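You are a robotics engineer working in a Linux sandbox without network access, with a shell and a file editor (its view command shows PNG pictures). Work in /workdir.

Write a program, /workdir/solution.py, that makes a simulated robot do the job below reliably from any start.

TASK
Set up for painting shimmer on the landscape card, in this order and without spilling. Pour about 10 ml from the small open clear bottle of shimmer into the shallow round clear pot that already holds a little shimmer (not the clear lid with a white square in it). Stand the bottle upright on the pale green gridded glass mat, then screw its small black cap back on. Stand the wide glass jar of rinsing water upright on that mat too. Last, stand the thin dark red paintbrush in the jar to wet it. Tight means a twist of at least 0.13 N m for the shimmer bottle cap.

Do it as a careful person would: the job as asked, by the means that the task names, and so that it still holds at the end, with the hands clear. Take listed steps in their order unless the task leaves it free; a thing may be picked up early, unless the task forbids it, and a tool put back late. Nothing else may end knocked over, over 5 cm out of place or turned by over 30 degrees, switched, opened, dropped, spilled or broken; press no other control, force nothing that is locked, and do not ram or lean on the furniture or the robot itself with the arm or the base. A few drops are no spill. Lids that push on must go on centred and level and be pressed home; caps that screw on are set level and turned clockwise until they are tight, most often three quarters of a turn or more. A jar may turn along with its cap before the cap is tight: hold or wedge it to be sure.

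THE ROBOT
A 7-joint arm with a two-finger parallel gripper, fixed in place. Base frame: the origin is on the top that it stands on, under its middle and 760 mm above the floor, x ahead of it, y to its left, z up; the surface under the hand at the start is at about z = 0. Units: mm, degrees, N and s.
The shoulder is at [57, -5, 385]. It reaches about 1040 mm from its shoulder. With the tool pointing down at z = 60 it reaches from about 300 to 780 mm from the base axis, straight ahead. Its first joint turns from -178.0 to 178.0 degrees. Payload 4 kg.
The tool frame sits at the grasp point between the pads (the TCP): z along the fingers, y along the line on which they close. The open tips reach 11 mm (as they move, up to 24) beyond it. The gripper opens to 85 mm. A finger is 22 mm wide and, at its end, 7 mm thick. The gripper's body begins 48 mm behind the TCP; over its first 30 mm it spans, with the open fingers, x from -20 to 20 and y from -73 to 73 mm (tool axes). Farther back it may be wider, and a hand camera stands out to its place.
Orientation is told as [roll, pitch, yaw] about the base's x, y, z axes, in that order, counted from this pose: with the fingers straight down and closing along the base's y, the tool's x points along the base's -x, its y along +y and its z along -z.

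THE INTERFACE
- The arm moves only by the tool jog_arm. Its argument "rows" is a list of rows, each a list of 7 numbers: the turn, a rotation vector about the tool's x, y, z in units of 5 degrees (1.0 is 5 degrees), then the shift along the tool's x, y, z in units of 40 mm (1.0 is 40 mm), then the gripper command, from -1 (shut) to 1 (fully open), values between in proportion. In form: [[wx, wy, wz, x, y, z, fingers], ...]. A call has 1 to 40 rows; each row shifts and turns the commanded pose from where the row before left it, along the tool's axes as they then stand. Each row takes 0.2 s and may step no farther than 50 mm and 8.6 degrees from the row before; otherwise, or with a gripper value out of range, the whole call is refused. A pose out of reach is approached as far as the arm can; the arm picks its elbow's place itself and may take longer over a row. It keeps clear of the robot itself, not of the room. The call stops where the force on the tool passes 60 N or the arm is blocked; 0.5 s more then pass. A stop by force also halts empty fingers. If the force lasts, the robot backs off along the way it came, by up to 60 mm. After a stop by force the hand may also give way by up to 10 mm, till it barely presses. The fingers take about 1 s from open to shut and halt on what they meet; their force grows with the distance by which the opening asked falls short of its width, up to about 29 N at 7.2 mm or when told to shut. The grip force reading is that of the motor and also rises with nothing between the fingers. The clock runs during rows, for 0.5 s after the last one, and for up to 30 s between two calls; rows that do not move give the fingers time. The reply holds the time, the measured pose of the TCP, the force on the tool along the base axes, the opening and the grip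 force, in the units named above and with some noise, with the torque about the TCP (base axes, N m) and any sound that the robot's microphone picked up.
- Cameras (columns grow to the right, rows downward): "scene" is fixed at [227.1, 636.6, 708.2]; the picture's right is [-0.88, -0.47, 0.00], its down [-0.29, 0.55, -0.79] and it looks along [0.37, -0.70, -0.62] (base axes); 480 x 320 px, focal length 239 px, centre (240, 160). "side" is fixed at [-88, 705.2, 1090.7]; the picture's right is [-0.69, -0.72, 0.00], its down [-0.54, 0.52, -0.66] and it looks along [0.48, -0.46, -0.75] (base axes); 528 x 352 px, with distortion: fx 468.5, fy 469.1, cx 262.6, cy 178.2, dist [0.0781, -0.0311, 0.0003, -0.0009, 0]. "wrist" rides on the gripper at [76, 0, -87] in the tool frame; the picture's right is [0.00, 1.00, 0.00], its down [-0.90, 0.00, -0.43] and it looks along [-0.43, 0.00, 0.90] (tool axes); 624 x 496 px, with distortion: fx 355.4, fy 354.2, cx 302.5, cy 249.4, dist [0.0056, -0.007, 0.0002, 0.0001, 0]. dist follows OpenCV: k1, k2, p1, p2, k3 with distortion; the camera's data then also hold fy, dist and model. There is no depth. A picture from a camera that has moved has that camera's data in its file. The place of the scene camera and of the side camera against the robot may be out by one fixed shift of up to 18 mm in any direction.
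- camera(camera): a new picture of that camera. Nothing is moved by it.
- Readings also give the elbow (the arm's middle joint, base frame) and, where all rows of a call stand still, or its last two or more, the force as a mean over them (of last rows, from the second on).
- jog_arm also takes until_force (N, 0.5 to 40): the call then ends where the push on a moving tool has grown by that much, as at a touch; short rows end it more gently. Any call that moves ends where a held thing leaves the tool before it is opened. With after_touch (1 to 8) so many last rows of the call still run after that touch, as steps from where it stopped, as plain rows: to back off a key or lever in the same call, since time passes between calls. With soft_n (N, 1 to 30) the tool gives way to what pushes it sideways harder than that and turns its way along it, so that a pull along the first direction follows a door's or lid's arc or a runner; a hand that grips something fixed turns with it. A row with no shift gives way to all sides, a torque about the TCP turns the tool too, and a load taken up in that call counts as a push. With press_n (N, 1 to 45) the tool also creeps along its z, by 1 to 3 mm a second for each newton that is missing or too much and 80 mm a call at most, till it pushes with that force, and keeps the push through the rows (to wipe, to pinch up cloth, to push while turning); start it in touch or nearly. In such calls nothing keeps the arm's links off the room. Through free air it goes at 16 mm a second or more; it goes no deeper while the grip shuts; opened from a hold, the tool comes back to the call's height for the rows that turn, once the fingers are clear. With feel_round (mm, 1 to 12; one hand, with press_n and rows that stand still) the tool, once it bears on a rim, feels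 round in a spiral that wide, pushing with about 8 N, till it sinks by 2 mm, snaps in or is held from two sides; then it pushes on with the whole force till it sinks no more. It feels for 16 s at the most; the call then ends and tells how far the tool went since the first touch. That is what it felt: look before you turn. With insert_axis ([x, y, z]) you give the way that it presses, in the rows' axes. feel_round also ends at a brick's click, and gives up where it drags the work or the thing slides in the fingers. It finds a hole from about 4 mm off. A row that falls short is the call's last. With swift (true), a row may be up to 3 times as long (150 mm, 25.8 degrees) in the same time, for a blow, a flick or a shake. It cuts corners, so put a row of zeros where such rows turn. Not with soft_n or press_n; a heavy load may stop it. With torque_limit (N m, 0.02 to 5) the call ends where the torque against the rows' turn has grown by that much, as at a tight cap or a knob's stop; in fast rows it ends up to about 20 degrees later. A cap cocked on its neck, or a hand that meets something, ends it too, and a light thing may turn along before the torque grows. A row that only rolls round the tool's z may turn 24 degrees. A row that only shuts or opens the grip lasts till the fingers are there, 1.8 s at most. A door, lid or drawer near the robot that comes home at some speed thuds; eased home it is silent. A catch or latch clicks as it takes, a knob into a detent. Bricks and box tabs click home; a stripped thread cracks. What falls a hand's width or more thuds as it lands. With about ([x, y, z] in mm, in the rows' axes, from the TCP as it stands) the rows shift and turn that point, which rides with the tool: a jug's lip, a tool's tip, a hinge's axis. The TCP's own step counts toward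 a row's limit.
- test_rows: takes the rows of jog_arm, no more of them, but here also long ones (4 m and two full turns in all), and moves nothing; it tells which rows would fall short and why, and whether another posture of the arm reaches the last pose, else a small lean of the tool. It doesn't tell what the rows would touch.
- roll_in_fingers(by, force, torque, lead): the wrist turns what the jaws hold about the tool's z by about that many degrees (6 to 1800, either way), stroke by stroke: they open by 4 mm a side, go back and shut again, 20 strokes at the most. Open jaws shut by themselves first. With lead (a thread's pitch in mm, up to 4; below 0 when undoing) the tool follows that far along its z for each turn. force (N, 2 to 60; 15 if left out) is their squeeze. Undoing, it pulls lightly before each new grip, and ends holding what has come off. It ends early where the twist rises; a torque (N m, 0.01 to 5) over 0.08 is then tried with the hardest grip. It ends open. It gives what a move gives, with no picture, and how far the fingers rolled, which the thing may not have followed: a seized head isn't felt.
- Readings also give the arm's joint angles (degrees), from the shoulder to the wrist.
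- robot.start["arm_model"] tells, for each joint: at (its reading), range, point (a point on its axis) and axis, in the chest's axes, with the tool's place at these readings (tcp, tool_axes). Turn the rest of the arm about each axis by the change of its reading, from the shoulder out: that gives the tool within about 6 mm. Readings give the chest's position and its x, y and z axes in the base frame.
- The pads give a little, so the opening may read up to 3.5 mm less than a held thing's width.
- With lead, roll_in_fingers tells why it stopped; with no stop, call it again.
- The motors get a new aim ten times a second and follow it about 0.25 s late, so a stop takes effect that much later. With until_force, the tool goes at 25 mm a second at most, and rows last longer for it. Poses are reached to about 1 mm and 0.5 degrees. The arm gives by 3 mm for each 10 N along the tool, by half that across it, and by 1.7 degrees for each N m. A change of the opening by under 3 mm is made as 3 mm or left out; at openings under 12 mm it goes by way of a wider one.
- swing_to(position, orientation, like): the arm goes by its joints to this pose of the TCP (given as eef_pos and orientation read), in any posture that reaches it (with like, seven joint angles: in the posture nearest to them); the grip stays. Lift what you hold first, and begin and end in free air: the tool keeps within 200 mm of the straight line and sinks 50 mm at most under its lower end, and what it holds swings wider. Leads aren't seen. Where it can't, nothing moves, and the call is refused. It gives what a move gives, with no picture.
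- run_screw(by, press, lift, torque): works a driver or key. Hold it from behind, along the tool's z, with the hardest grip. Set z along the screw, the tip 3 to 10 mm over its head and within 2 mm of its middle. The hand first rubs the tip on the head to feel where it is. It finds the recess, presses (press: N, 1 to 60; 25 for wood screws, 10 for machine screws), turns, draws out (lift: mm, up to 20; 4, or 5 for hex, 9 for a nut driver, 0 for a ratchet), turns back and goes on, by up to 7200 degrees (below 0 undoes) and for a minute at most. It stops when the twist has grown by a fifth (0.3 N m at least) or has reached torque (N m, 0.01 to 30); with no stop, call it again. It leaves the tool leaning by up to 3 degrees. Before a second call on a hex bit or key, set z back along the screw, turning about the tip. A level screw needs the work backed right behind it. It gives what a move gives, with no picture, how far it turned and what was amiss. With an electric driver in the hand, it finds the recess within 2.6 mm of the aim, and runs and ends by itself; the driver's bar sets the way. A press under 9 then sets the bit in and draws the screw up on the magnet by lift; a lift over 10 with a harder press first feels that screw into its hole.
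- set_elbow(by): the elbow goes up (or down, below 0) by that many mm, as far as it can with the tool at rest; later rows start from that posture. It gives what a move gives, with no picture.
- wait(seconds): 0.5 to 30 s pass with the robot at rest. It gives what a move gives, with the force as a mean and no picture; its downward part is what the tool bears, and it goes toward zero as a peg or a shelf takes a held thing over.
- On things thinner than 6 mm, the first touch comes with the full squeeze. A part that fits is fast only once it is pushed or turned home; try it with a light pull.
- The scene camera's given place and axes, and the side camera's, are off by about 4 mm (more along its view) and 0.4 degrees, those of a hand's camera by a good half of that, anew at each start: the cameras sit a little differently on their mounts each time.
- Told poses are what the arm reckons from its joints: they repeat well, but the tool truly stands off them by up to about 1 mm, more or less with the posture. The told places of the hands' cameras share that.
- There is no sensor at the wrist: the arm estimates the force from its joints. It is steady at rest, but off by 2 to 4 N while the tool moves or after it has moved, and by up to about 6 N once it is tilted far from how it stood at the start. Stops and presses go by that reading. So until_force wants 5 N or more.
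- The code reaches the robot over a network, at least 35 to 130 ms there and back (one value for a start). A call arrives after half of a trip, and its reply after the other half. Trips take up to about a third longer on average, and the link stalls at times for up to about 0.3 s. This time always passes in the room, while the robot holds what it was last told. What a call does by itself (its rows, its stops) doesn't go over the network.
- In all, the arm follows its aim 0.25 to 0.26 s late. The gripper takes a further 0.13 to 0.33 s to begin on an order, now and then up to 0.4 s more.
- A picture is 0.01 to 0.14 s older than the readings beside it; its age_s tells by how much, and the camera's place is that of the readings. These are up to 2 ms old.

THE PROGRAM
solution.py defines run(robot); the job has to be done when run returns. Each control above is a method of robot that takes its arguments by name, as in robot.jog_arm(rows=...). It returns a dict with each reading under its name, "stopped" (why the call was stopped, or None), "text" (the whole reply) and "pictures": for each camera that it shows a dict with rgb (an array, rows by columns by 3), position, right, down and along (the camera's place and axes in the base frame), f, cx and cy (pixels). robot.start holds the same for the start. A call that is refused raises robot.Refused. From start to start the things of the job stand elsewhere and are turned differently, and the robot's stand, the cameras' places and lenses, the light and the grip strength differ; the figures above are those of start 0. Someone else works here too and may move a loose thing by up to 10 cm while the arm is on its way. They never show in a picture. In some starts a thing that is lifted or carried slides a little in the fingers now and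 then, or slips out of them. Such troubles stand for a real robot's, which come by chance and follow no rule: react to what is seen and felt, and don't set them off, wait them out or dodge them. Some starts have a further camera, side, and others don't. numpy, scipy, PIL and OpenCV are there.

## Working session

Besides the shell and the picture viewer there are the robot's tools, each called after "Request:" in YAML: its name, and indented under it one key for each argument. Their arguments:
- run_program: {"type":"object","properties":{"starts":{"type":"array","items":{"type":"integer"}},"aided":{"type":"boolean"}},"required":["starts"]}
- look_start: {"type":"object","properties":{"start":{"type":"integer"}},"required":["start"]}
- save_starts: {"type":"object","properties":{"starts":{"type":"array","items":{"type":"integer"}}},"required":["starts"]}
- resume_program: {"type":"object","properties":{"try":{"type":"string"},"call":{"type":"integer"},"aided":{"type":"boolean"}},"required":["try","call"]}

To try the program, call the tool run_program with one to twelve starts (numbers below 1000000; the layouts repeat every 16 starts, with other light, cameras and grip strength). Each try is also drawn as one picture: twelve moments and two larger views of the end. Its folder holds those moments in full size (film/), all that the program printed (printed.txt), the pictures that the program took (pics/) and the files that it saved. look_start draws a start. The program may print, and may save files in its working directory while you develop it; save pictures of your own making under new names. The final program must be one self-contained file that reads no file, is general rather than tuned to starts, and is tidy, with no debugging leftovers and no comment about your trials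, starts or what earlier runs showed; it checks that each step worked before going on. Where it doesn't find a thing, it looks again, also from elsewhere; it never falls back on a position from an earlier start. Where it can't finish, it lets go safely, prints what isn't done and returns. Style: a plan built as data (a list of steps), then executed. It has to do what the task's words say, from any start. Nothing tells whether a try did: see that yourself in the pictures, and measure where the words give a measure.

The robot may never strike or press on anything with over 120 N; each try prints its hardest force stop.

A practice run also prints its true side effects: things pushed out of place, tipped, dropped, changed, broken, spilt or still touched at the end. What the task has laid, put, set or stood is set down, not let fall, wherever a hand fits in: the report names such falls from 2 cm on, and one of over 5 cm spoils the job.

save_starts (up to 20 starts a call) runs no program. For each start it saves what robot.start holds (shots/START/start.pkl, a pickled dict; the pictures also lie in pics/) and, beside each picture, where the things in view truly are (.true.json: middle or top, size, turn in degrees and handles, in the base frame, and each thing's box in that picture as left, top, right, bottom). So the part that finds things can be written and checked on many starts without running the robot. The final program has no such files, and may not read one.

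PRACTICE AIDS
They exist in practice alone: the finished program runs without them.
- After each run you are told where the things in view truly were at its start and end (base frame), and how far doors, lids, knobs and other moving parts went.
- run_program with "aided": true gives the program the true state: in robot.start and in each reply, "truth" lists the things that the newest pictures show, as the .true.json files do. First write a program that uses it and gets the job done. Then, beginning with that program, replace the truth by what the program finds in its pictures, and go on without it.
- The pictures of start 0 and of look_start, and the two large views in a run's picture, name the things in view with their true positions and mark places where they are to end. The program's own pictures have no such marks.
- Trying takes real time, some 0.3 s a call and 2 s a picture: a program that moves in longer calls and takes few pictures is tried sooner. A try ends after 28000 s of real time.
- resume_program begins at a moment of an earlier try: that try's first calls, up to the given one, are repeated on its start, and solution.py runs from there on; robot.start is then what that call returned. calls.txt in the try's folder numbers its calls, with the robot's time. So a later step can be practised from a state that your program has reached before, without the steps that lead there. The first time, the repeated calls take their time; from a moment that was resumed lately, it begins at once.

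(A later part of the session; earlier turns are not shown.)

```bash
cd /workdir && ls && wc -l src/*.py && cat src/g_steps.py
```

```text
__pycache__
aided.py
build.py
cam0.py
data.py
dev.py
edit.py
exp1.py
exp2.py
fake.py
kin0.py
lib0.py
mont.py
notes.sh
old
pics
runs
shots
solution.py
src
start0
t_body.py
t_bundle.py
t_cal.py
t_cap.py
t_cap2.py
t_capu.py
t_capv.py
t_chk.py
t_col.py
t_comp.py
t_crops.py
t_crops2.py
t_desk.py
t_err.py
t_false.py
t_hand.py
t_hold.py
t_hold2.py
t_hold3.py
t_jar.py
t_jar2.py
t_jarfail.py
t_lamp.py
t_lev.py
t_lev2.py
t_lev3.py
t_lev4.py
t_lev5.py
t_lev6.py
t_levv.py
t_map.py
t_mount.py
t_mz.py
t_mz2.py
t_neck.py
t_plan.py
t_plate.py
t_res.py
t_res2.py
t_rz.py
t_slides.py
t_spot.py
t_swing.py
t_swing2.py
t_turn.py
t_ver.py
t_x.py
t_yaw.py
tmp
truthlib.py
   11 src/0_head.py
  336 src/a_geometry.py
  189 src/b_shots.py
  141 src/c_desk.py
  103 src/d_pilot.py
  237 src/e_spot.py
  347 src/f_job.py
  332 src/g_steps.py
 1696 total


# ---------------------------------------------------------------- the job

DOSE, SHORTFALL, SETTLING = 10.0, 1.5, 10.0
LEVEL_PER_ML = 1000 / (np.pi * BORE ** 2)
CAP_BORE, CAP_SEAT, THREAD_SINK, CAP_GRIP = 9.7, 66.0, 3.0, 25.5
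HOOK_TILT, HOOK_DEPTH = 22.0, 2.3
CAP_PRESS, GIVE = 45.0, 10.0


def tilt_for(level):
    """The tilt at which the bottle keeps back shimmer up to this level."""
    return float(np.interp(level, [8.0, 16.0, 22.5, 28.6, 33.3, 52.0], [98.5, 91.0, 86.6, 82.6, 79.8, 68.5]))


def pouring_pose(bottle, pot, heading, tilt):
    """The bottle tilted towards a heading, just clear of the pot: upright it is beside it, and then its lip comes over it."""
    pose = frame(pot.foot - np.interp(tilt, [0, 55], [78, 6]) * along(heading), turn(heading * UP) @ turn([0, tilt, 0]))
    pose = pose @ frame([-bottle.radius_at(bottle.height), 0, -bottle.height])
    shell = placed(pose, bottle.shell())
    under = pot.foot[2] + np.interp(apart(shell, pot.foot) - pot.radius, [8, 20], [pot.height, np.interp(tilt, [0, 55], [16, 4])])
    return shifted(pose, (np.max(under - shell[:, 2]) + 11) * UP)


def hooked(rim, tilt, side, z):
    """The cap over the bottle's rim, tipped about one edge of its mouth; `side` and `z` shift that edge."""
    return rim @ frame([0, CAP_BORE + side, z], turn([-tilt, 0, 0])) @ frame([0, -CAP_BORE, 0])


def brush_pose(brush, jar, heading, lean, tip):
    """The brush with its bristles at `tip` (ahead, up) from the jar's foot, leaning towards the heading."""
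    pose = frame(jar.foot + tip[0] * along(heading) + tip[1] * UP, turn(heading * UP) @ turn([0, lean - 90, 0]))
    return pose @ frame([brush.length / 2, 0, 0])


class Job(Bench):
    """The steps of the task, and the checks that tell whether each is done."""

    def __init__(self, robot):
        super().__init__(robot)
        self.level = self.level_wanted = self.level_aimed = None
        self.poured = self.cap_seated = self.cap_tight = False
        self.regrips = 0

    def surveyed(self):
        return self.pilot.desk is not None

    def on_mat(self, thing):
        self.find(thing)
        return self.desk.mat.inside(thing.foot) > thing.radius

    # The shimmer

    def dose_poured(self):
        """Reads the level in the bottle, and tells whether it has gone down by the dose since it was first read.

        After a pour that fell short, the next one aims a little lower.
        """
        self.find(self.bottle)
        self.level = liquid_level(self.bottle.shots, self.bottle.foot)
        if self.level is None:
            self.level = liquid_level(self.close_views(self.bottle, (200, 290)), self.bottle.foot)
        if self.level is None:
            raise Trouble("the level of the shimmer cannot be seen")
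        if self.level_wanted is None:
            self.level_wanted = self.level_aimed = self.level - DOSE * LEVEL_PER_ML
        if self.poured:
            self.level_aimed -= 0.6 * min(self.level - self.level_wanted, 2.5)
            self.poured = False
        self.note("level", self.level, "poured", DOSE - (self.level - self.level_wanted) / LEVEL_PER_ML)
        return self.level - self.level_wanted < SHORTFALL * LEVEL_PER_ML

    def pours(self):
        outward, last = heading_of(self.pot.foot - self.desk.base), tilt_for(self.level_aimed) + 3
        for heading in sorted(outward + np.arange(-150, 151, 30), key=lambda h: abs(wrap(h - self.bottle.heading))):
            yield [pouring_pose(self.bottle, self.pot, heading, tilt) for tilt in (0, 30, 55, 70, last)]

    def take_bottle(self, goals):
        self.reach_for(self.bottle, functools.partial(side_grips, height=25, leans=(55, 45, 63), short=5), 65, goals)
        self.shut_on(self.bottle)

    def pour(self):
        """Tilts the bottle to where it keeps back just what is to stay in it, lets it run, and stands it down again."""
        bottle, pot, arm = self.bottle, self.pot, self.arm
        self.find(pot)
        self.take_bottle(self.pours)
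        gripped = self.shoot()
        heading = heading_of(self.bring(self.pours, pot)[0][:3, 0])

        def tilt_to(last, swivel):
            now = np.degrees(np.arccos(min(1.0, (arm.pose @ self.grasp)[2, 2])))
            tilts = np.linspace(now, last, int(abs(last - now) / swivel) + 2)[1:]
            arm.move(*(self.tool_for(pouring_pose(bottle, pot, heading, tilt)) for tilt in tilts))
            self.check_hold()

        def check_grip(doubt):
            if neck_moved(gripped, self.shoot(), self.grasp) > doubt + 0.02 * self.regrips:
                self.regrips += 1
                raise Setback("the bottle has slid in the fingers")
            self.note("neck", DEBUG[-1])

        check_grip(0.02)
        try:
            tilt_to(50.0, 3.5)
            check_grip(0.1)
            tilt_to(tilt_for(self.level) - 6, 3.5)
            tilt_to(tilt_for(self.level_aimed), 0.6)
            self.note("tilt", tilt_for(self.level_aimed), np.degrees(np.arccos((arm.pose @ self.grasp)[2, 2])))
            arm.wait(SETTLING)
            self.poured = True
        finally:
            if self.holding:
                tilt_to(0.0, 3.5)
        self.check_hold()
        bottle.heading = heading
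        self.set_down(self.stands(bottle, pot.foot))

    def bottle_on_mat(self):
        return self.on_mat(self.bottle)

    def stand_bottle(self):
        self.take_bottle(lambda: self.stands(self.bottle, self.bottle.foot))
        self.set_down(self.stands(self.bottle, self.bottle.foot))

    # The cap

    def cap_places(self):
        for swing in (0, 60, -60, 120, -120, 180):
            rim = frame(self.bottle.foot + self.bottle.height * UP, turn((self.cap.heading + swing) * UP))
            yield [rim @ frame([-28, 0, 16]), hooked(rim, 0, 0, 16), hooked(rim, HOOK_TILT, 0, 16)]

    def seat_cap(self):
        """Lowers the cap over the neck. If it lands on the rim, hooks one side of it over the neck and levels it there."""
        bottle, cap, arm = self.bottle, self.cap, self.arm
        self.find(bottle)
        self.reach_for(cap, cap_grips, 50, self.cap_places)
        self.shut_on(cap)
        level = self.bring(self.cap_places, bottle)[0][:3, :3]
        bottle.shots = None

        def tool(ahead, *hook):
            return self.tool_for(hooked(frame(bottle.foot + bottle.height * UP, level) @ frame([ahead, 0, 0]), *hook))

        try:
            arm.move(tool(0, 0, 0, 14), step=6)
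            arm.feel(tool(0, 0, 0, -22), 1.5)
            for ahead in (0, 2.2, -2.2, 0, 4, -4, None):
                if self.cap_went_over():
                    cap.foot, self.held, self.cap_seated = (arm.pose @ self.grasp)[:3, 3], None, True
                    return arm.grip(45)
                if ahead is None:
                    raise Setback("the cap did not go over the neck")
                arm.jog(route(arm.aim, [raised(arm.aim, tool(ahead, 0, 0, 7)[2, 3]), tool(ahead, HOOK_TILT, 3, 3)], 6, 4))
                hook = [tool(ahead, tilt, side, -HOOK_DEPTH) for tilt, side in ((HOOK_TILT, 3), (HOOK_TILT, -2), (0, -2))]
                arm.jog(route(arm.aim, hook, 1.5, 3))
                arm.feel(tool(ahead / 2, 0, 0, -22), 1.5)
        except Setback:
            arm.jog(route(arm.aim, [shifted(arm.aim, 24 * UP)], 6))
            raise

    def cap_went_over(self):
        """Whether the held cap rests over the neck rather than on the rim; corrects the grasp to suit.

        The cap may have slid in the fingers, upwards most easily, so the height felt is weighed against its picture.
        """
        self.check_hold()
        shot, felt, guesses = self.shoot(), self.arm.pose @ self.grasp, []
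        for height in (CAP_SEAT, self.bottle.height):
            rise = self.bottle.foot[2] + height - felt[2, 3]
            slide = cap_slide(shot, shifted(felt, rise * UP))
            guesses.append((np.hypot(slide / 1.5, max(rise / 5, -rise / 1.5)), height, slide, rise))
        self.note("cap", (felt[:3, 3] - self.bottle.foot).round(1), np.round(guesses, 1).tolist())
        _, height, slide, rise = min(guesses)
        self.grasp = self.grasp @ frame([slide, 0, rise])
        return height == CAP_SEAT

    def screw_cap(self):
        """Runs the cap down its thread, while bearing on the bottle so that it stays still, and then tightens it."""
        bottle, cap, arm = self.bottle, self.cap, self.arm
        bottle.shots, self.opening = None, 45.0
        for strokes in (2, 1):
            arm.grip(45)
            arm.move(hand_pose(at_height(cap.foot, bottle.foot[2] + CAP_SEAT + CAP_GRIP), heading_of(arm.aim[:3, 0])), step=15)
            arm.wind_up()
            shot, heading = self.shoot(), heading_of(arm.aim[:3, 0])
            self.note("cap off", cap_slide(shot, frame(cap.foot, turn(heading * UP))))
            cap.foot = cap.foot + np.clip(cap_slide(shot, frame(cap.foot, turn(heading * UP))), -3, 3) * along(heading)
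            arm.move(hand_pose(at_height(cap.foot, arm.aim[2, 3]), heading))
            arm.grip(0)
            if not -3.5 < arm.gap - 2 * cap.radius < 1:
                raise Setback("the cap does not sit level on the bottle")
            for _ in range(strokes):
                arm.press(12, 150)
            arm.ease()
            cap.foot = at_height(arm.pose[:3, 3], bottle.foot[2] + CAP_SEAT - THREAD_SINK)
        arm.grip(45)
        arm.move(shifted(arm.aim, 22 * UP), step=10)
        arm.wind_up()
        tight = self.tighten_cap()
        self.let_go()
        if not tight:
            raise Setback("the cap is not tight yet")
        bottle.foot, cap.foot = at_height(cap.foot, bottle.foot[2]), None
        bottle.height, self.cap_tight = CAP_SEAT - THREAD_SINK + cap.height, True

    def tighten_cap(self):
        """Twists the cap's top under the fingertips, pressing so hard that the mat holds the bottle until it is tight.

        Tells whether it came to that: the cap is down, and the bottle gives way to the twist.
        """
        arm, turned = self.arm, 0.0
        arm.grip(0)
        touched = arm.feel(shifted(arm.aim, -18 * UP))
        self.note("cap top", arm.pose[2, 3] - self.bottle.foot[2], arm.gap)
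        if touched and abs(arm.pose[2, 3] - fingertip(0) - self.cap.foot[2] - self.cap.height) < 2.2:
            arm.press(20)
            arm.press(CAP_PRESS)
            arm.press(CAP_PRESS, 40, 4)
            shots = [self.shoot()]
            while turned < GIVE and len(shots) < 4:
                arm.press(CAP_PRESS, 40, 4)
                shots.append(self.shoot())
                turned += label_turn(*shots[-2:], at_height(arm.pose[:3, 3], self.bottle.foot[2]))
                self.note("turned", turned, arm.gap)
            arm.press(20)
            arm.ease()
        arm.jog(route(arm.aim, [backed(arm.aim, 10)], 5))
        return turned >= GIVE

    def cap_on_neck(self):
        return self.cap_seated

    def bottle_closed(self):
        if self.cap_tight and not self.on_mat(self.bottle):
            raise Trouble("the bottle has left the mat")
        return self.cap_tight

    # The jar and the brush

    def jar_on_mat(self):
        return self.on_mat(self.jar)

    def stand_jar(self):
        jar = self.jar
        grips = functools.partial(side_grips, height=53, leans=(35, 20, -20, 48, -35, 60))
        self.reach_for(jar, grips, 85, lambda: self.stands(jar, jar.foot))
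        self.shut_on(jar)
        self.set_down(self.stands(jar, jar.foot))

    def dip(self, heading):
        """Level short of the jar, upright over it, down into it, and leaning on its rim."""
        return [brush_pose(self.brush, self.jar, heading, lean, tip)
                for lean, tip in ((90, (-178, 96)), (14, (-8, 104)), (14, (-8, 30)), (27, (-8, 7)))]

    def dips(self):
        outward = heading_of(self.jar.foot - self.desk.base)
        return [self.dip(outward + swing) for swing in (0, 30, -30, 60, -60, 90, -90, 120, -120)]

    def wet_brush(self):
        brush, jar, arm = self.brush, self.jar, self.arm
        self.find(brush)
        self.handle.foot = None
        self.find(jar)
        self.reach_for(brush, brush_grips, 22, self.dips)
        arm.feel(shifted(arm.aim, -7 * UP))
        arm.move(shifted(arm.pose, 0.5 * UP))
        self.shut_on(brush)
        _, upright, lowered, leaning = map(self.tool_for, self.dip(heading_of(self.bring(self.dips, jar)[0][:3, 0])))
        arm.move(upright, step=12, swivel=5)
        self.check_hold()
        try:
            arm.move(lowered, step=10)
            arm.move(leaning, step=4, swivel=2)
        except Setback:
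            arm.jog(route(arm.aim, [lowered, upright], 10, 4))
            raise
        arm.grip(22)
        self.opening, self.handle.foot = 30.0, jar.foot
        self.let_go()

    def brush_in_jar(self):
        """Looks for the handle over the jar's rim, from farther off than usual so as to keep clear of it."""
        if self.handle.foot is None:
            return False
        shots = self.close_views(self.jar, (330, 400))
        return self.spot(self.jar, shots, self.jar.foot, 30) and leans_in_jar(shots, self.desk, self.jar.foot)

    def note(self, *a):
        pass


ATTEMPTS = 7

PLAN = [
    ("look over the desk", Job.survey, Job.surveyed),
    ("pour about 10 ml of shimmer into the pot", Job.pour, Job.dose_poured),
    ("stand the bottle on the mat", Job.stand_bottle, Job.bottle_on_mat),
    ("set the cap on the bottle", Job.seat_cap, Job.cap_on_neck),
    ("screw the cap tight", Job.screw_cap, Job.bottle_closed),
    ("stand the jar on the mat", Job.stand_jar, Job.jar_on_mat),
    ("stand the brush in the jar", Job.wet_brush, Job.brush_in_jar),
]


def perform(job, action, done):
    """Carries out a step until its check passes, freeing the hand after each setback."""
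    for attempt in range(ATTEMPTS + 1):
        try:
            if done(job):
                return
            if attempt < ATTEMPTS:
                action(job)
        except Setback as setback:
            print(f"Setback: {setback}.")
            with contextlib.suppress(Setback):
                job.recover()
    raise Trouble(f"it did not work in {ATTEMPTS} attempts")


def run(robot):
    job = Job(robot)
    for number, (name, action, done) in enumerate(PLAN):
        try:
            perform(job, action, done)
        except Exception as trouble:
                job.recover()
            print(f"Could not {name}: {trouble}.")
            print("Not done:", "; ".join(step[0] for step in PLAN[number:]))
            return
        print(f"Done: {name}.")
```

```bash
cd /workdir && cat src/d_pilot.py src/f_job.py
```

```text
# ---------------------------------------------------------------- getting about

CRUISE = 170.0
WRIST_TO_TCP = 310.0
ROOM, MARGIN = 8.0, 4.0


class Pilot:
    """Takes the hand from place to place, changing the arm's posture in free air where that is needed."""

    def __init__(self, arm, things):
        self.arm, self.chain, self.things = arm, arm.chain, things
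        self.desk, self.refused = None, []

    @property
    def bearing(self):
        return heading_of(self.arm.pose[:3, 3] - self.chain.foot if self.chain.lane is None else self.chain.lane)

    def clearance(self, poses, gap, without=None, load=None):
        """How near the hand, with the points of a load, comes to anything at each of these poses."""
        points = hand_points(round(gap)) if load is None else np.vstack([hand_points(round(gap)), load])
        poses = np.asarray(poses)
        points = points @ poses[:, :3, :3].transpose(0, 2, 1) + poses[:, None, :3, 3]
        headroom = np.minimum(self.chain.headroom(points[:, ::9]).min(1), 40.0)
        if self.desk is None:
            return headroom
        others = [thing for thing in self.things if thing is not without and thing.foot is not None]
        return np.minimum(headroom, self.desk.clearance(points, others))

    def passable(self, path, gap, need, without=None, load=None):
        """Whether a path keeps this clearance, or gains it as it leaves a tight start."""
        clearance, places = self.clearance(path, gap, without, load), np.asarray(path)[:, :3, 3]
        gained = clearance[0] - CELL + np.linalg.norm(places - places[0], axis=1) / 8
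        return bool((clearance >= np.minimum(need, gained)).all())

    def hub(self, pose):
        """The same attitude with the wrist drawn in and up, where the hand can swing freely."""
        out, reach = along(self.bearing), WRIST_TO_TCP * pose[:3, 2]
        wrist = self.chain.foot + (380 + 0.8 * max(0.0, -reach @ out)) * out + 560 * UP
        return frame(wrist + reach, pose[:3, :3])

    def over(self, pose):
        """A pose at cruising height from which to come down to this one, drawn back if a wall is near."""
        choices = [raised(backed(pose, back), CRUISE) for back in (0, 40, 80)]
        return next((high for high in choices if self.clearance([high], 85) > 2 * MARGIN), pose)

    def way(self, goal, rate=None, direct=False):
        """A way to the goal as its stops and the postures, the best first, of which to take one first; or None.

        `rate` tells how much room postures at the goal have for what is to follow.
        """
        def rated(q, start, stops):
            path = route(start, stops)
            q, room = self.chain.follow(q, path, ROOM)
            live = room > ROOM
            if not live.any() or not self.passable([start, *path], 85, MARGIN):
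                return np.zeros(len(q))
            if rate:
                room[live] = np.minimum(room[live], rate(q[live]))
            return room

        here, hub = self.arm.pose, self.hub(goal)
        stops = [self.over(here), self.over(goal), goal]
        if rated(self.arm.joints[None], here, stops)[0] > ROOM and self.arm.manages(stops):
            return stops, []
        if direct:
            return None
        postures = self.chain.postures(hub)
        room = rated(postures, hub, stops[1:])
        merit = np.minimum(room, 25) - np.abs(postures - self.arm.joints).max(1) / 60 - np.abs(postures[:, 2]) / 25
        postures = [postures[k] for k in np.argsort(-merit)
                    if room[k] > ROOM and all(np.abs(postures[k] - other).max() > 20 for other in self.refused)]
        return (stops[1:], postures) if postures else None

    def take(self, way):
        stops, postures = way
        if postures:
            self.change_posture(stops, postures)
        self.arm.move(*stops)

    def change_posture(self, stops, postures):
        """Draws the hand in and swings to a posture that suits the stops, by way of a plain one if need be."""
        arm, hub = self.arm, self.hub(stops[-1])
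        arm.jog(route(arm.aim, [self.over(arm.pose), self.hub(arm.pose)]))
        plain = self.hub(hand_pose(np.zeros(3), self.bearing))
        detours = sorted(self.chain.postures(plain), key=lambda q: abs(q[2]))[:2]
        for detour in [None, *detours]:
            if detour is None or arm.swing(plain, detour):
                if any(arm.swing(hub, posture) and arm.manages(stops) for posture in postures[:8]):
                    return
        self.refused += postures[:8]
        raise Setback("the arm found no way to change its posture")

    def visit(self, goals, direct=False):
        """Goes to the first of these poses that can be reached, by preference without a change of posture."""
        goals = [goal for goal in goals if self.clearance([goal], 85) > 3 * MARGIN]
        for plain in (True,) if direct else (True, False):
            for goal in goals:
                way = self.way(goal, direct=plain)
                if way:
                    self.take(way)
                    return True
        return False
# ---------------------------------------------------------------- handling

STANDOFF = 85.0
LIFTS, LEAST_LIFT, SAG = (14.0, 36.0, 55.0, 90.0, 130.0), 20.0, 16.0
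STRAY = 130.0


def side_grips(thing, base, height, leans, short=0.0):
    """Leaning grips round an upright thing, from the robot's side first; a lean below 0 has the camera underneath.

    A grip is a heading and a pose in the thing's frame.
    """
    outward = heading_of(thing.foot - base)
    choices = sorted(itertools.product(range(-120, 121, 10), enumerate(leans)), key=lambda c: abs(c[0]) + 25 * c[1][0])
    return [(outward + swing, backed(hand_pose(height * UP, 180.0 * (lean < 0), lean), short)) for swing, (_, lean) in choices]


def cap_grips(cap, base):
    """Grips from above; the last ones lean inwards, for a cap close to the robot."""
    outward, point = heading_of(cap.foot - base), (fingertip(2 * cap.radius) + 2.5) * UP
    return ([(outward + swing, hand_pose(point, 0.0)) for swing in (0, 180, 60, -60, 120, -120)]
            + [(outward + swing, hand_pose(point + 0.12 * abs(lean) * UP, 0.0, lean))
               for swing, lean in ((180, 8), (0, -8), (180, 15), (0, -15))])


def brush_grips(brush, base):
    """Grips from above on the handle; the last ones lean inwards, for a brush close to the robot."""
    sideways = along(heading_of(brush.foot - base) + 90 - brush.heading)
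    return [(brush.heading, frame([reach - brush.length / 2, 0, 0], turn(lean * sideways))
             @ hand_pose((fingertip(20) - brush.radius + 3) * UP, 0.0))
            for lean in (0, 5, 9) for reach in (118, 130, 108)]


class Bench:
    """The robot at the desk: it looks for things, takes them up and sets them down.

    A goal is a list of poses that a held thing is to go through. `grasp` is the held thing's pose in the tool frame.
    """

    def __init__(self, robot):
        self.robot, self.arm = robot, Arm(robot)
        self.bottle = Round("shimmer bottle", BOTTLE_RADIUS, BOTTLE_HEIGHT, BOTTLE, ((51.5, BOTTLE_RADIUS), (61.5, 9.2)))
        self.cap = Round("cap", 13.0, 14.0, CAP)
        self.pot = Round("shimmer pot", 33.0, 19.0, POT)
        self.jar = Round("rinsing jar", 35.0, 74.0, JAR)
        self.brush = Brush("red paintbrush", 2.5, 178.0)
        self.handle = Round("space that the brush's handle takes up over the jar", 95.0, 150.0)
        self.things = [self.bottle, self.cap, self.pot, self.jar, self.brush]
        self.pilot = Pilot(self.arm, [*self.things, self.handle])
        self.mount, self.desk, self.missed = np.eye(4), None, []
        self.held, self.grasp, self.opening = None, None, 85.0

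    # Looking

    def shoot(self):
        shot = Shot(self.robot.camera(camera="wrist")["pictures"]["wrist"], self.arm.pose, self.arm.gap)
        shot.camera = shot.told @ self.mount
        return shot

    def views(self, sights):
        """Pictures along those of the lines of sight (target, azimuth, slant, distance) that the hand can take."""
        return [self.shoot() for sight in sights if self.pilot.visit(viewing_poses(*sight))]

    def sweep(self, mat, offset=0.0):
        """Pictures of the mat and of the desk all round it."""
        bearing = self.pilot.bearing + offset
        over = [(mat.centre, bearing + swing, slant, distance) for swing, slant, distance in ((-110, 20, 400), (0, 15, 300), (110, 20, 400))]
        around = [(mat.centre + 380 * along(azimuth), azimuth, 28, 480) for azimuth in bearing + np.arange(135, -181, -45)]
        return self.views(over + [sight for sight in around if apart(sight[0], self.arm.chain.foot) > 200])

    def survey(self):
        """Finds the mat and the things of the job, and maps what else stands on the desk."""
        base = self.arm.chain.foot
        shots = [Shot(picture, *((self.arm.pose, self.arm.gap) if name == "wrist" else ()))
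                 for name, picture in self.robot.start["pictures"].items() if name != "wrist" or self.arm.reading is self.robot.start]
        mat = find_mat(shots, base, 900) or find_mat(
            self.views([(base + 520 * along(bearing), bearing, 15, 520) for bearing in (0, 35, 70, -35)]), base, 900)
        if mat:
            self.arm.chain.lane = at_height(mat.centre - base, 0.0)
            shots = self.sweep(mat)
            self.mount = camera_mount(shots)
            for shot in shots:
                shot.camera = shot.told @ self.mount
            mat = find_mat(shots, mat.centre, 400)
        if not mat:
            raise Setback("the mat is not in sight")
        self.desk = Desk(shots, mat, base)
        for thing in self.things:
            self.spot(thing, shots, mat.centre, 600)
        self.chart(shots)
        self.pilot.desk = self.desk

    def chart(self, shots):
        things = [thing for thing in self.things if thing.foot is not None]
        for shot in shots:
            self.desk.add(shot, things)
        self.desk.carve(things)

    def spot(self, thing, shots, around, reach):
        """Tells whether pictures show a thing within reach of a point, and notes where."""
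        if isinstance(thing, Round):
            found = find_round(shots, thing.looks, self.desk, around, reach)
            if found is not None:
                thing.foot = found
        else:
            found = find_brush(shots, self.desk, around, reach, self.desk.mat.floor(around) + thing.radius)
            if found is not None:
                thing.foot, thing.heading = at_height(found[0], self.desk.mat.floor(found[0])), found[1]
        return found is not None

    def close_views(self, thing, distances=(250, 330)):
        """Two slanting pictures of a tall thing, or a steep one of a low thing, from where the arm gets to easily."""
        target = thing.foot + thing.radius * UP
        inward = heading_of(thing.foot - self.desk.mat.centre) if self.desk.mat.inside(thing.foot) < -20 else self.pilot.bearing
        shots, taken = [], []
        for direct, distance in ((True, distances[0]), *((False, distance) for distance in distances)):
            for swing in (-50, 50, -25, 25, 0, -90, 90):
                if len(shots) <= thing.tall and all(abs(swing - other) > 40 for other in taken):
                    if self.pilot.visit(viewing_poses(target, inward + swing, 38 if thing.tall else 18, distance), direct):
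                        shots.append(self.shoot())
                        taken.append(swing)
        return shots

    def searches(self, thing):
        """Ever wider searches, each as its pictures and the circle that they cover."""
        if thing.foot is not None:
            last, bearing = thing.foot, heading_of(thing.foot - self.desk.base)
            for swings, distance in (((-70, 70), 330), ((-130, 0, 130), 400)):
                yield self.views([(last, bearing + swing, 22, distance) for swing in swings]), last, 2 * STRAY
        for offset in (22, -11):
            yield self.sweep(self.desk.mat, offset), self.desk.mat.centre, 600

    def find(self, thing):
        """Looks closely at a thing, unless that has just been done; searches for it if it is not where it was."""
        searches = self.searches(thing)
        for _ in range(8):
            if thing.shots is None and thing.foot is not None:
                last, shots = thing.foot, self.close_views(thing)
                if self.spot(thing, shots, last, 30):
                    thing.shots = shots
                    if self.desk.mat.inside(thing.foot) < 0:
                        self.chart(shots)
                elif self.spot(thing, shots, last, STRAY):
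                    continue
            if thing.shots is not None:
                return
            if not any(self.spot(thing, *search) for search in searches):
                break
        raise Trouble(f"the {thing.name} is not in sight")

    def miss(self, thing):
        """Breaks off to look for a thing afresh. One that was missed in this very place before is just hard to see there."""
        if not any(other is thing and apart(thing.foot, place) < 3 for other, place in self.missed):
            self.missed.append((thing, thing.foot))
            thing.shots = None
            raise Setback(f"the {thing.name} is not to be seen in its place")

    # Taking hold

    def errands(self, thing, start, grasp, goals, lifts=LIFTS):
        """Ways to carry a thing to each goal that is clear, the lowest first. A tall thing gets room to sag in the fingers.

        A way is two lists of tool poses: from the lift to above the goal, and those of the goal and a retreat.
        """
        shell, gap, sag = thing.shell(), 2 * thing.radius, SAG * thing.tall
        load = placed(grasp, np.vstack([shell, shell[shell[:, 2] == 0] - sag * UP]))
        lowest = min(placed(start @ grasp, shell), key=lambda point: point[2])
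        grounded = shifted(start, (self.desk.mat.floor(lowest) - lowest[2]) * UP)
        first = raised(start, grounded[2, 3] + max(LIFTS[0] + sag, LEAST_LIFT))

        def passable(*stops):
            return self.pilot.passable([first, *route(stops[0], stops, 20)], gap, 2.5 * MARGIN, thing, load)

        def via(corner, above, short):
            """From a corner on to `short` of the goal, and only there up to its height."""
            near = shifted(above, short * along(heading_of(corner[:3, 3] - above[:3, 3])))
            return [corner, shifted(near, (corner[2, 3] - near[2, 3]) * UP), near, above]

        goals = ([pose @ np.linalg.inv(grasp) for pose in goal] for goal in goals)
        goals = [goal for goal in goals if self.pilot.clearance(route(goal[0], goal), gap, thing).min() >= MARGIN][:12]
        for lift in lifts if goals else ():
            lifted = shifted(grounded, max(lift + sag, LEAST_LIFT) * UP)
            corners = [lifted] + [shifted(lifted, far * along(h)) for far in (80, 160) for h in range(0, 360, 30)]
            knee = lifted if passable(first, lifted) else first
            corners = [corner for corner in corners if passable(first, knee, corner)]
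            for goal in goals:
                above = raised(goal[0], lifted[2, 3])
                corners.sort(key=lambda c: 1.05 * apart(c[:3, 3], start[:3, 3]) + apart(c[:3, 3], above[:3, 3]))
                ways = (via(corner, above, short) for corner in corners for short in (0, 70, 140))
                way = passable(above) and next((way for way in ways if passable(way[1]) and passable(*way)), None)
                if way:
                    yield [knee, *way], [*goal, backed(goal[-1], STANDOFF / 2)]

    def plan_grip(self, thing, grips, opening, goals):
        """The first grip that serves one of the goals, by preference with room round it and a low carry; and the way to it."""
        chain = self.arm.chain
        for need, lifts in ((3 * MARGIN, LIFTS[:1]), (MARGIN, LIFTS[:1]), (MARGIN, LIFTS[1:]), (0.0, LIFTS)):
            for thing.heading, grip in grips:
                hand = thing.pose @ grip
                approach = route(backed(hand, STANDOFF), [hand], 12)
                if self.pilot.clearance(approach, opening, thing).min() < need or not len(chain.postures(hand)):
                    continue
                paths = [np.concatenate([approach[3::3], route(hand, way + goal)])
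                         for way, goal in itertools.islice(self.errands(thing, hand, np.linalg.inv(grip), goals(), lifts), 12)]
                way = paths and self.pilot.way(backed(hand, STANDOFF),
                                               lambda q: np.max([chain.follow(q, path, ROOM)[1] for path in paths], 0))
                if way:
                    return grip, way
        raise Trouble(f"there is no safe grip on the {thing.name}")

    def reach_for(self, thing, grips, opening, goals):
        """Brings the open fingers round a thing, with a last look on the way."""
        self.find(thing)
        grip, way = self.plan_grip(thing, grips(thing, self.desk.base), opening, goals)
        self.pilot.take(way)
        thing.shots, heading = None, thing.heading
        if not self.spot(thing, [self.shoot()], thing.foot, 8):
            self.miss(thing)
        if abs(wrap(thing.heading - heading)) > 10:
            raise Setback(f"the {thing.name} has been turned")
        self.opening, hand = opening, thing.pose @ grip
        self.arm.grip(opening)
        self.arm.move(backed(hand, 25))
        if self.arm.jog(route(self.arm.aim, [hand], 5), until_force=10):
            raise Setback(f"the fingers met something at the {thing.name}")

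    def shut_on(self, thing):
        self.arm.grip(0)
        self.held, self.grasp = thing, np.linalg.inv(self.arm.pose) @ thing.pose
        self.grasp[1, 3] = 0.0
        self.check_hold()

    @property
    def holding(self):
        return self.held is not None and -3.5 < self.arm.gap - 2 * self.held.radius < 2 and self.arm.reading["grip_force"] > 4

    def check_hold(self):
        if not self.holding:
            raise Setback(f"the {self.held.name} is not in the fingers")

    # Carrying and setting down

    def tool_for(self, pose):
        """The tool pose that puts the held thing at this pose."""
        return pose @ np.linalg.inv(self.grasp)

    def carry(self, goals):
        """Carries the held thing to above the start of a goal that the arm can work through; gives that goal."""
        start, best = self.arm.pose, (-5.0, None, None)
        for count, (way, goal) in enumerate(self.errands(self.held, start, self.grasp, goals)):
            room = self.arm.chain.follow(self.arm.joints[None], route(start, way + goal), -5)[1][0]
            if room > best[0] and self.arm.manages(way + goal):
                best = room, way, goal
            if best[0] > 1.5 * ROOM - count:
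                break
        _, way, goal = best
        if way is None:
            raise Setback(f"there is no safe way for the {self.held.name}")
        self.arm.move(way[0], step=6)
        self.check_hold()
        self.arm.move(*way[1:], step=12, swivel=4)
        self.check_hold()
        return [pose @ self.grasp for pose in goal[:-1]]

    def bring(self, goals, target):
        """Carries the held thing to the start of a goal, and makes sure from there that its target has stayed put."""
        for _ in range(3):
            goal, last = self.carry(goals()), target.foot
            self.arm.move(self.tool_for(goal[0]), step=8)
            shots = [self.shoot()]
            _, match = fit_edges(shots, target.looks.edges, frame(last), np.eye(3)[:2], 3)
            self.note("bring", target.name, match)
            reach = STRAY if match < target.looks.least else 20
            if match > 0.85 or not self.spot(target, shots, last, reach) or apart(target.foot, last) < 6:
                target.foot = last
                if match < 0.9 * target.looks.least:
                    self.miss(target)
                return goal
            target.shots = None
        raise Setback(f"the {target.name} does not stay in its place")

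    def places(self, thing, near, nearness):
        """Free spots on the mat for a round thing, the best first; `nearness` weighs a short way against room."""
        desk = self.desk
        cells = desk.grid[desk.inside > thing.radius + 10] + MAT_TOP * UP
        busy = ndimage.binary_closing(ndimage.binary_opening(desk.covered & (desk.inside > 0), disc(2)), disc(4))
        others = [other for other in self.things if other is not thing and other.foot is not None]
        slack = np.min([desk.lookup(CELL * ndimage.distance_transform_edt(~busy), cells),
                        *(other.distance(cells) - 6 for other in others)], 0) - thing.radius
        merit = np.minimum(slack, 30) + np.minimum(desk.mat.inside(cells) - thing.radius, 25) - nearness * apart(cells, near)
        merit -= np.maximum(np.abs(apart(cells, desk.base) - 500) - 100, 0) / 4
        for other in others:
            if other is not self.pot:
                merit -= np.maximum(thing.radius + 105 - apart(cells, other.foot), 0)
        merit[slack < 4] = -np.inf
        for _ in range(5):
            if np.isfinite(merit.max()):
                best = cells[merit.argmax()]
                merit[apart(cells, best) < 50] = -np.inf
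                yield best

    def stands(self, thing, near, nearness=0.04):
        """Goals that stand a thing on the mat, turning it as little as will do."""
        for place in self.places(thing, near, nearness):
            for swing in (0, 40, -40, 90, -90):
                pose = frame(place, turn((thing.heading + swing) * UP))
                yield [shifted(pose, 15 * UP), pose]

    def set_down(self, goals):
        """Carries the held thing to a goal, lowers it until it touches, and lets go."""
        thing, pose = self.held, self.carry(goals)[-1]
        if not self.arm.feel(self.tool_for(shifted(pose, -14 * UP))):
            raise Setback(f"the {thing.name} did not meet the surface")
        self.check_hold()
        self.let_go()

    def let_go(self):
        """Opens the fingers and draws them back, noting where to look for what they held."""
        if self.held is not None:
            place = (self.arm.pose @ self.grasp)[:3, 3]
            self.held.foot, self.held = at_height(place, self.desk.mat.floor(place)), None
        self.arm.grip(self.opening)
        self.arm.jog(route(self.arm.aim, [backed(self.arm.pose, STANDOFF)], 15))
        self.arm.grip(85)
        self.opening = 85.0

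    def rests(self, thing):
        """Goals for getting rid of the held thing: back in its place or, for a tall thing, on the mat if that is nearer."""
        goals, here = [[shifted(thing.pose, 15 * UP), thing.pose]], self.arm.pose @ self.grasp
        if thing.tall:
            thing.heading = heading_of(here[:3, 0])
            goals += self.stands(thing, here[:3, 3], 0.6)
        return sorted(goals, key=lambda goal: apart(goal[-1][:3, 3], here[:3, 3]))

    def recover(self):
        """Gets the hand empty and clear after a setback, setting down what it still holds."""
        self.arm.wait(1)
        self.arm.aim = self.arm.pose
        if self.holding:
            self.arm.jog(route(self.arm.aim, [shifted(self.arm.aim, 6 * UP)], 3))
            try:
                return self.set_down(self.rests(self.held))
            except Setback:
                if self.holding:
                    self.arm.feel(shifted(self.arm.pose, -self.arm.pose[2, 3] * UP))
        if self.arm.pose[2, 3] < CRUISE - 20 or self.arm.opening < 85:
            self.let_go()
```

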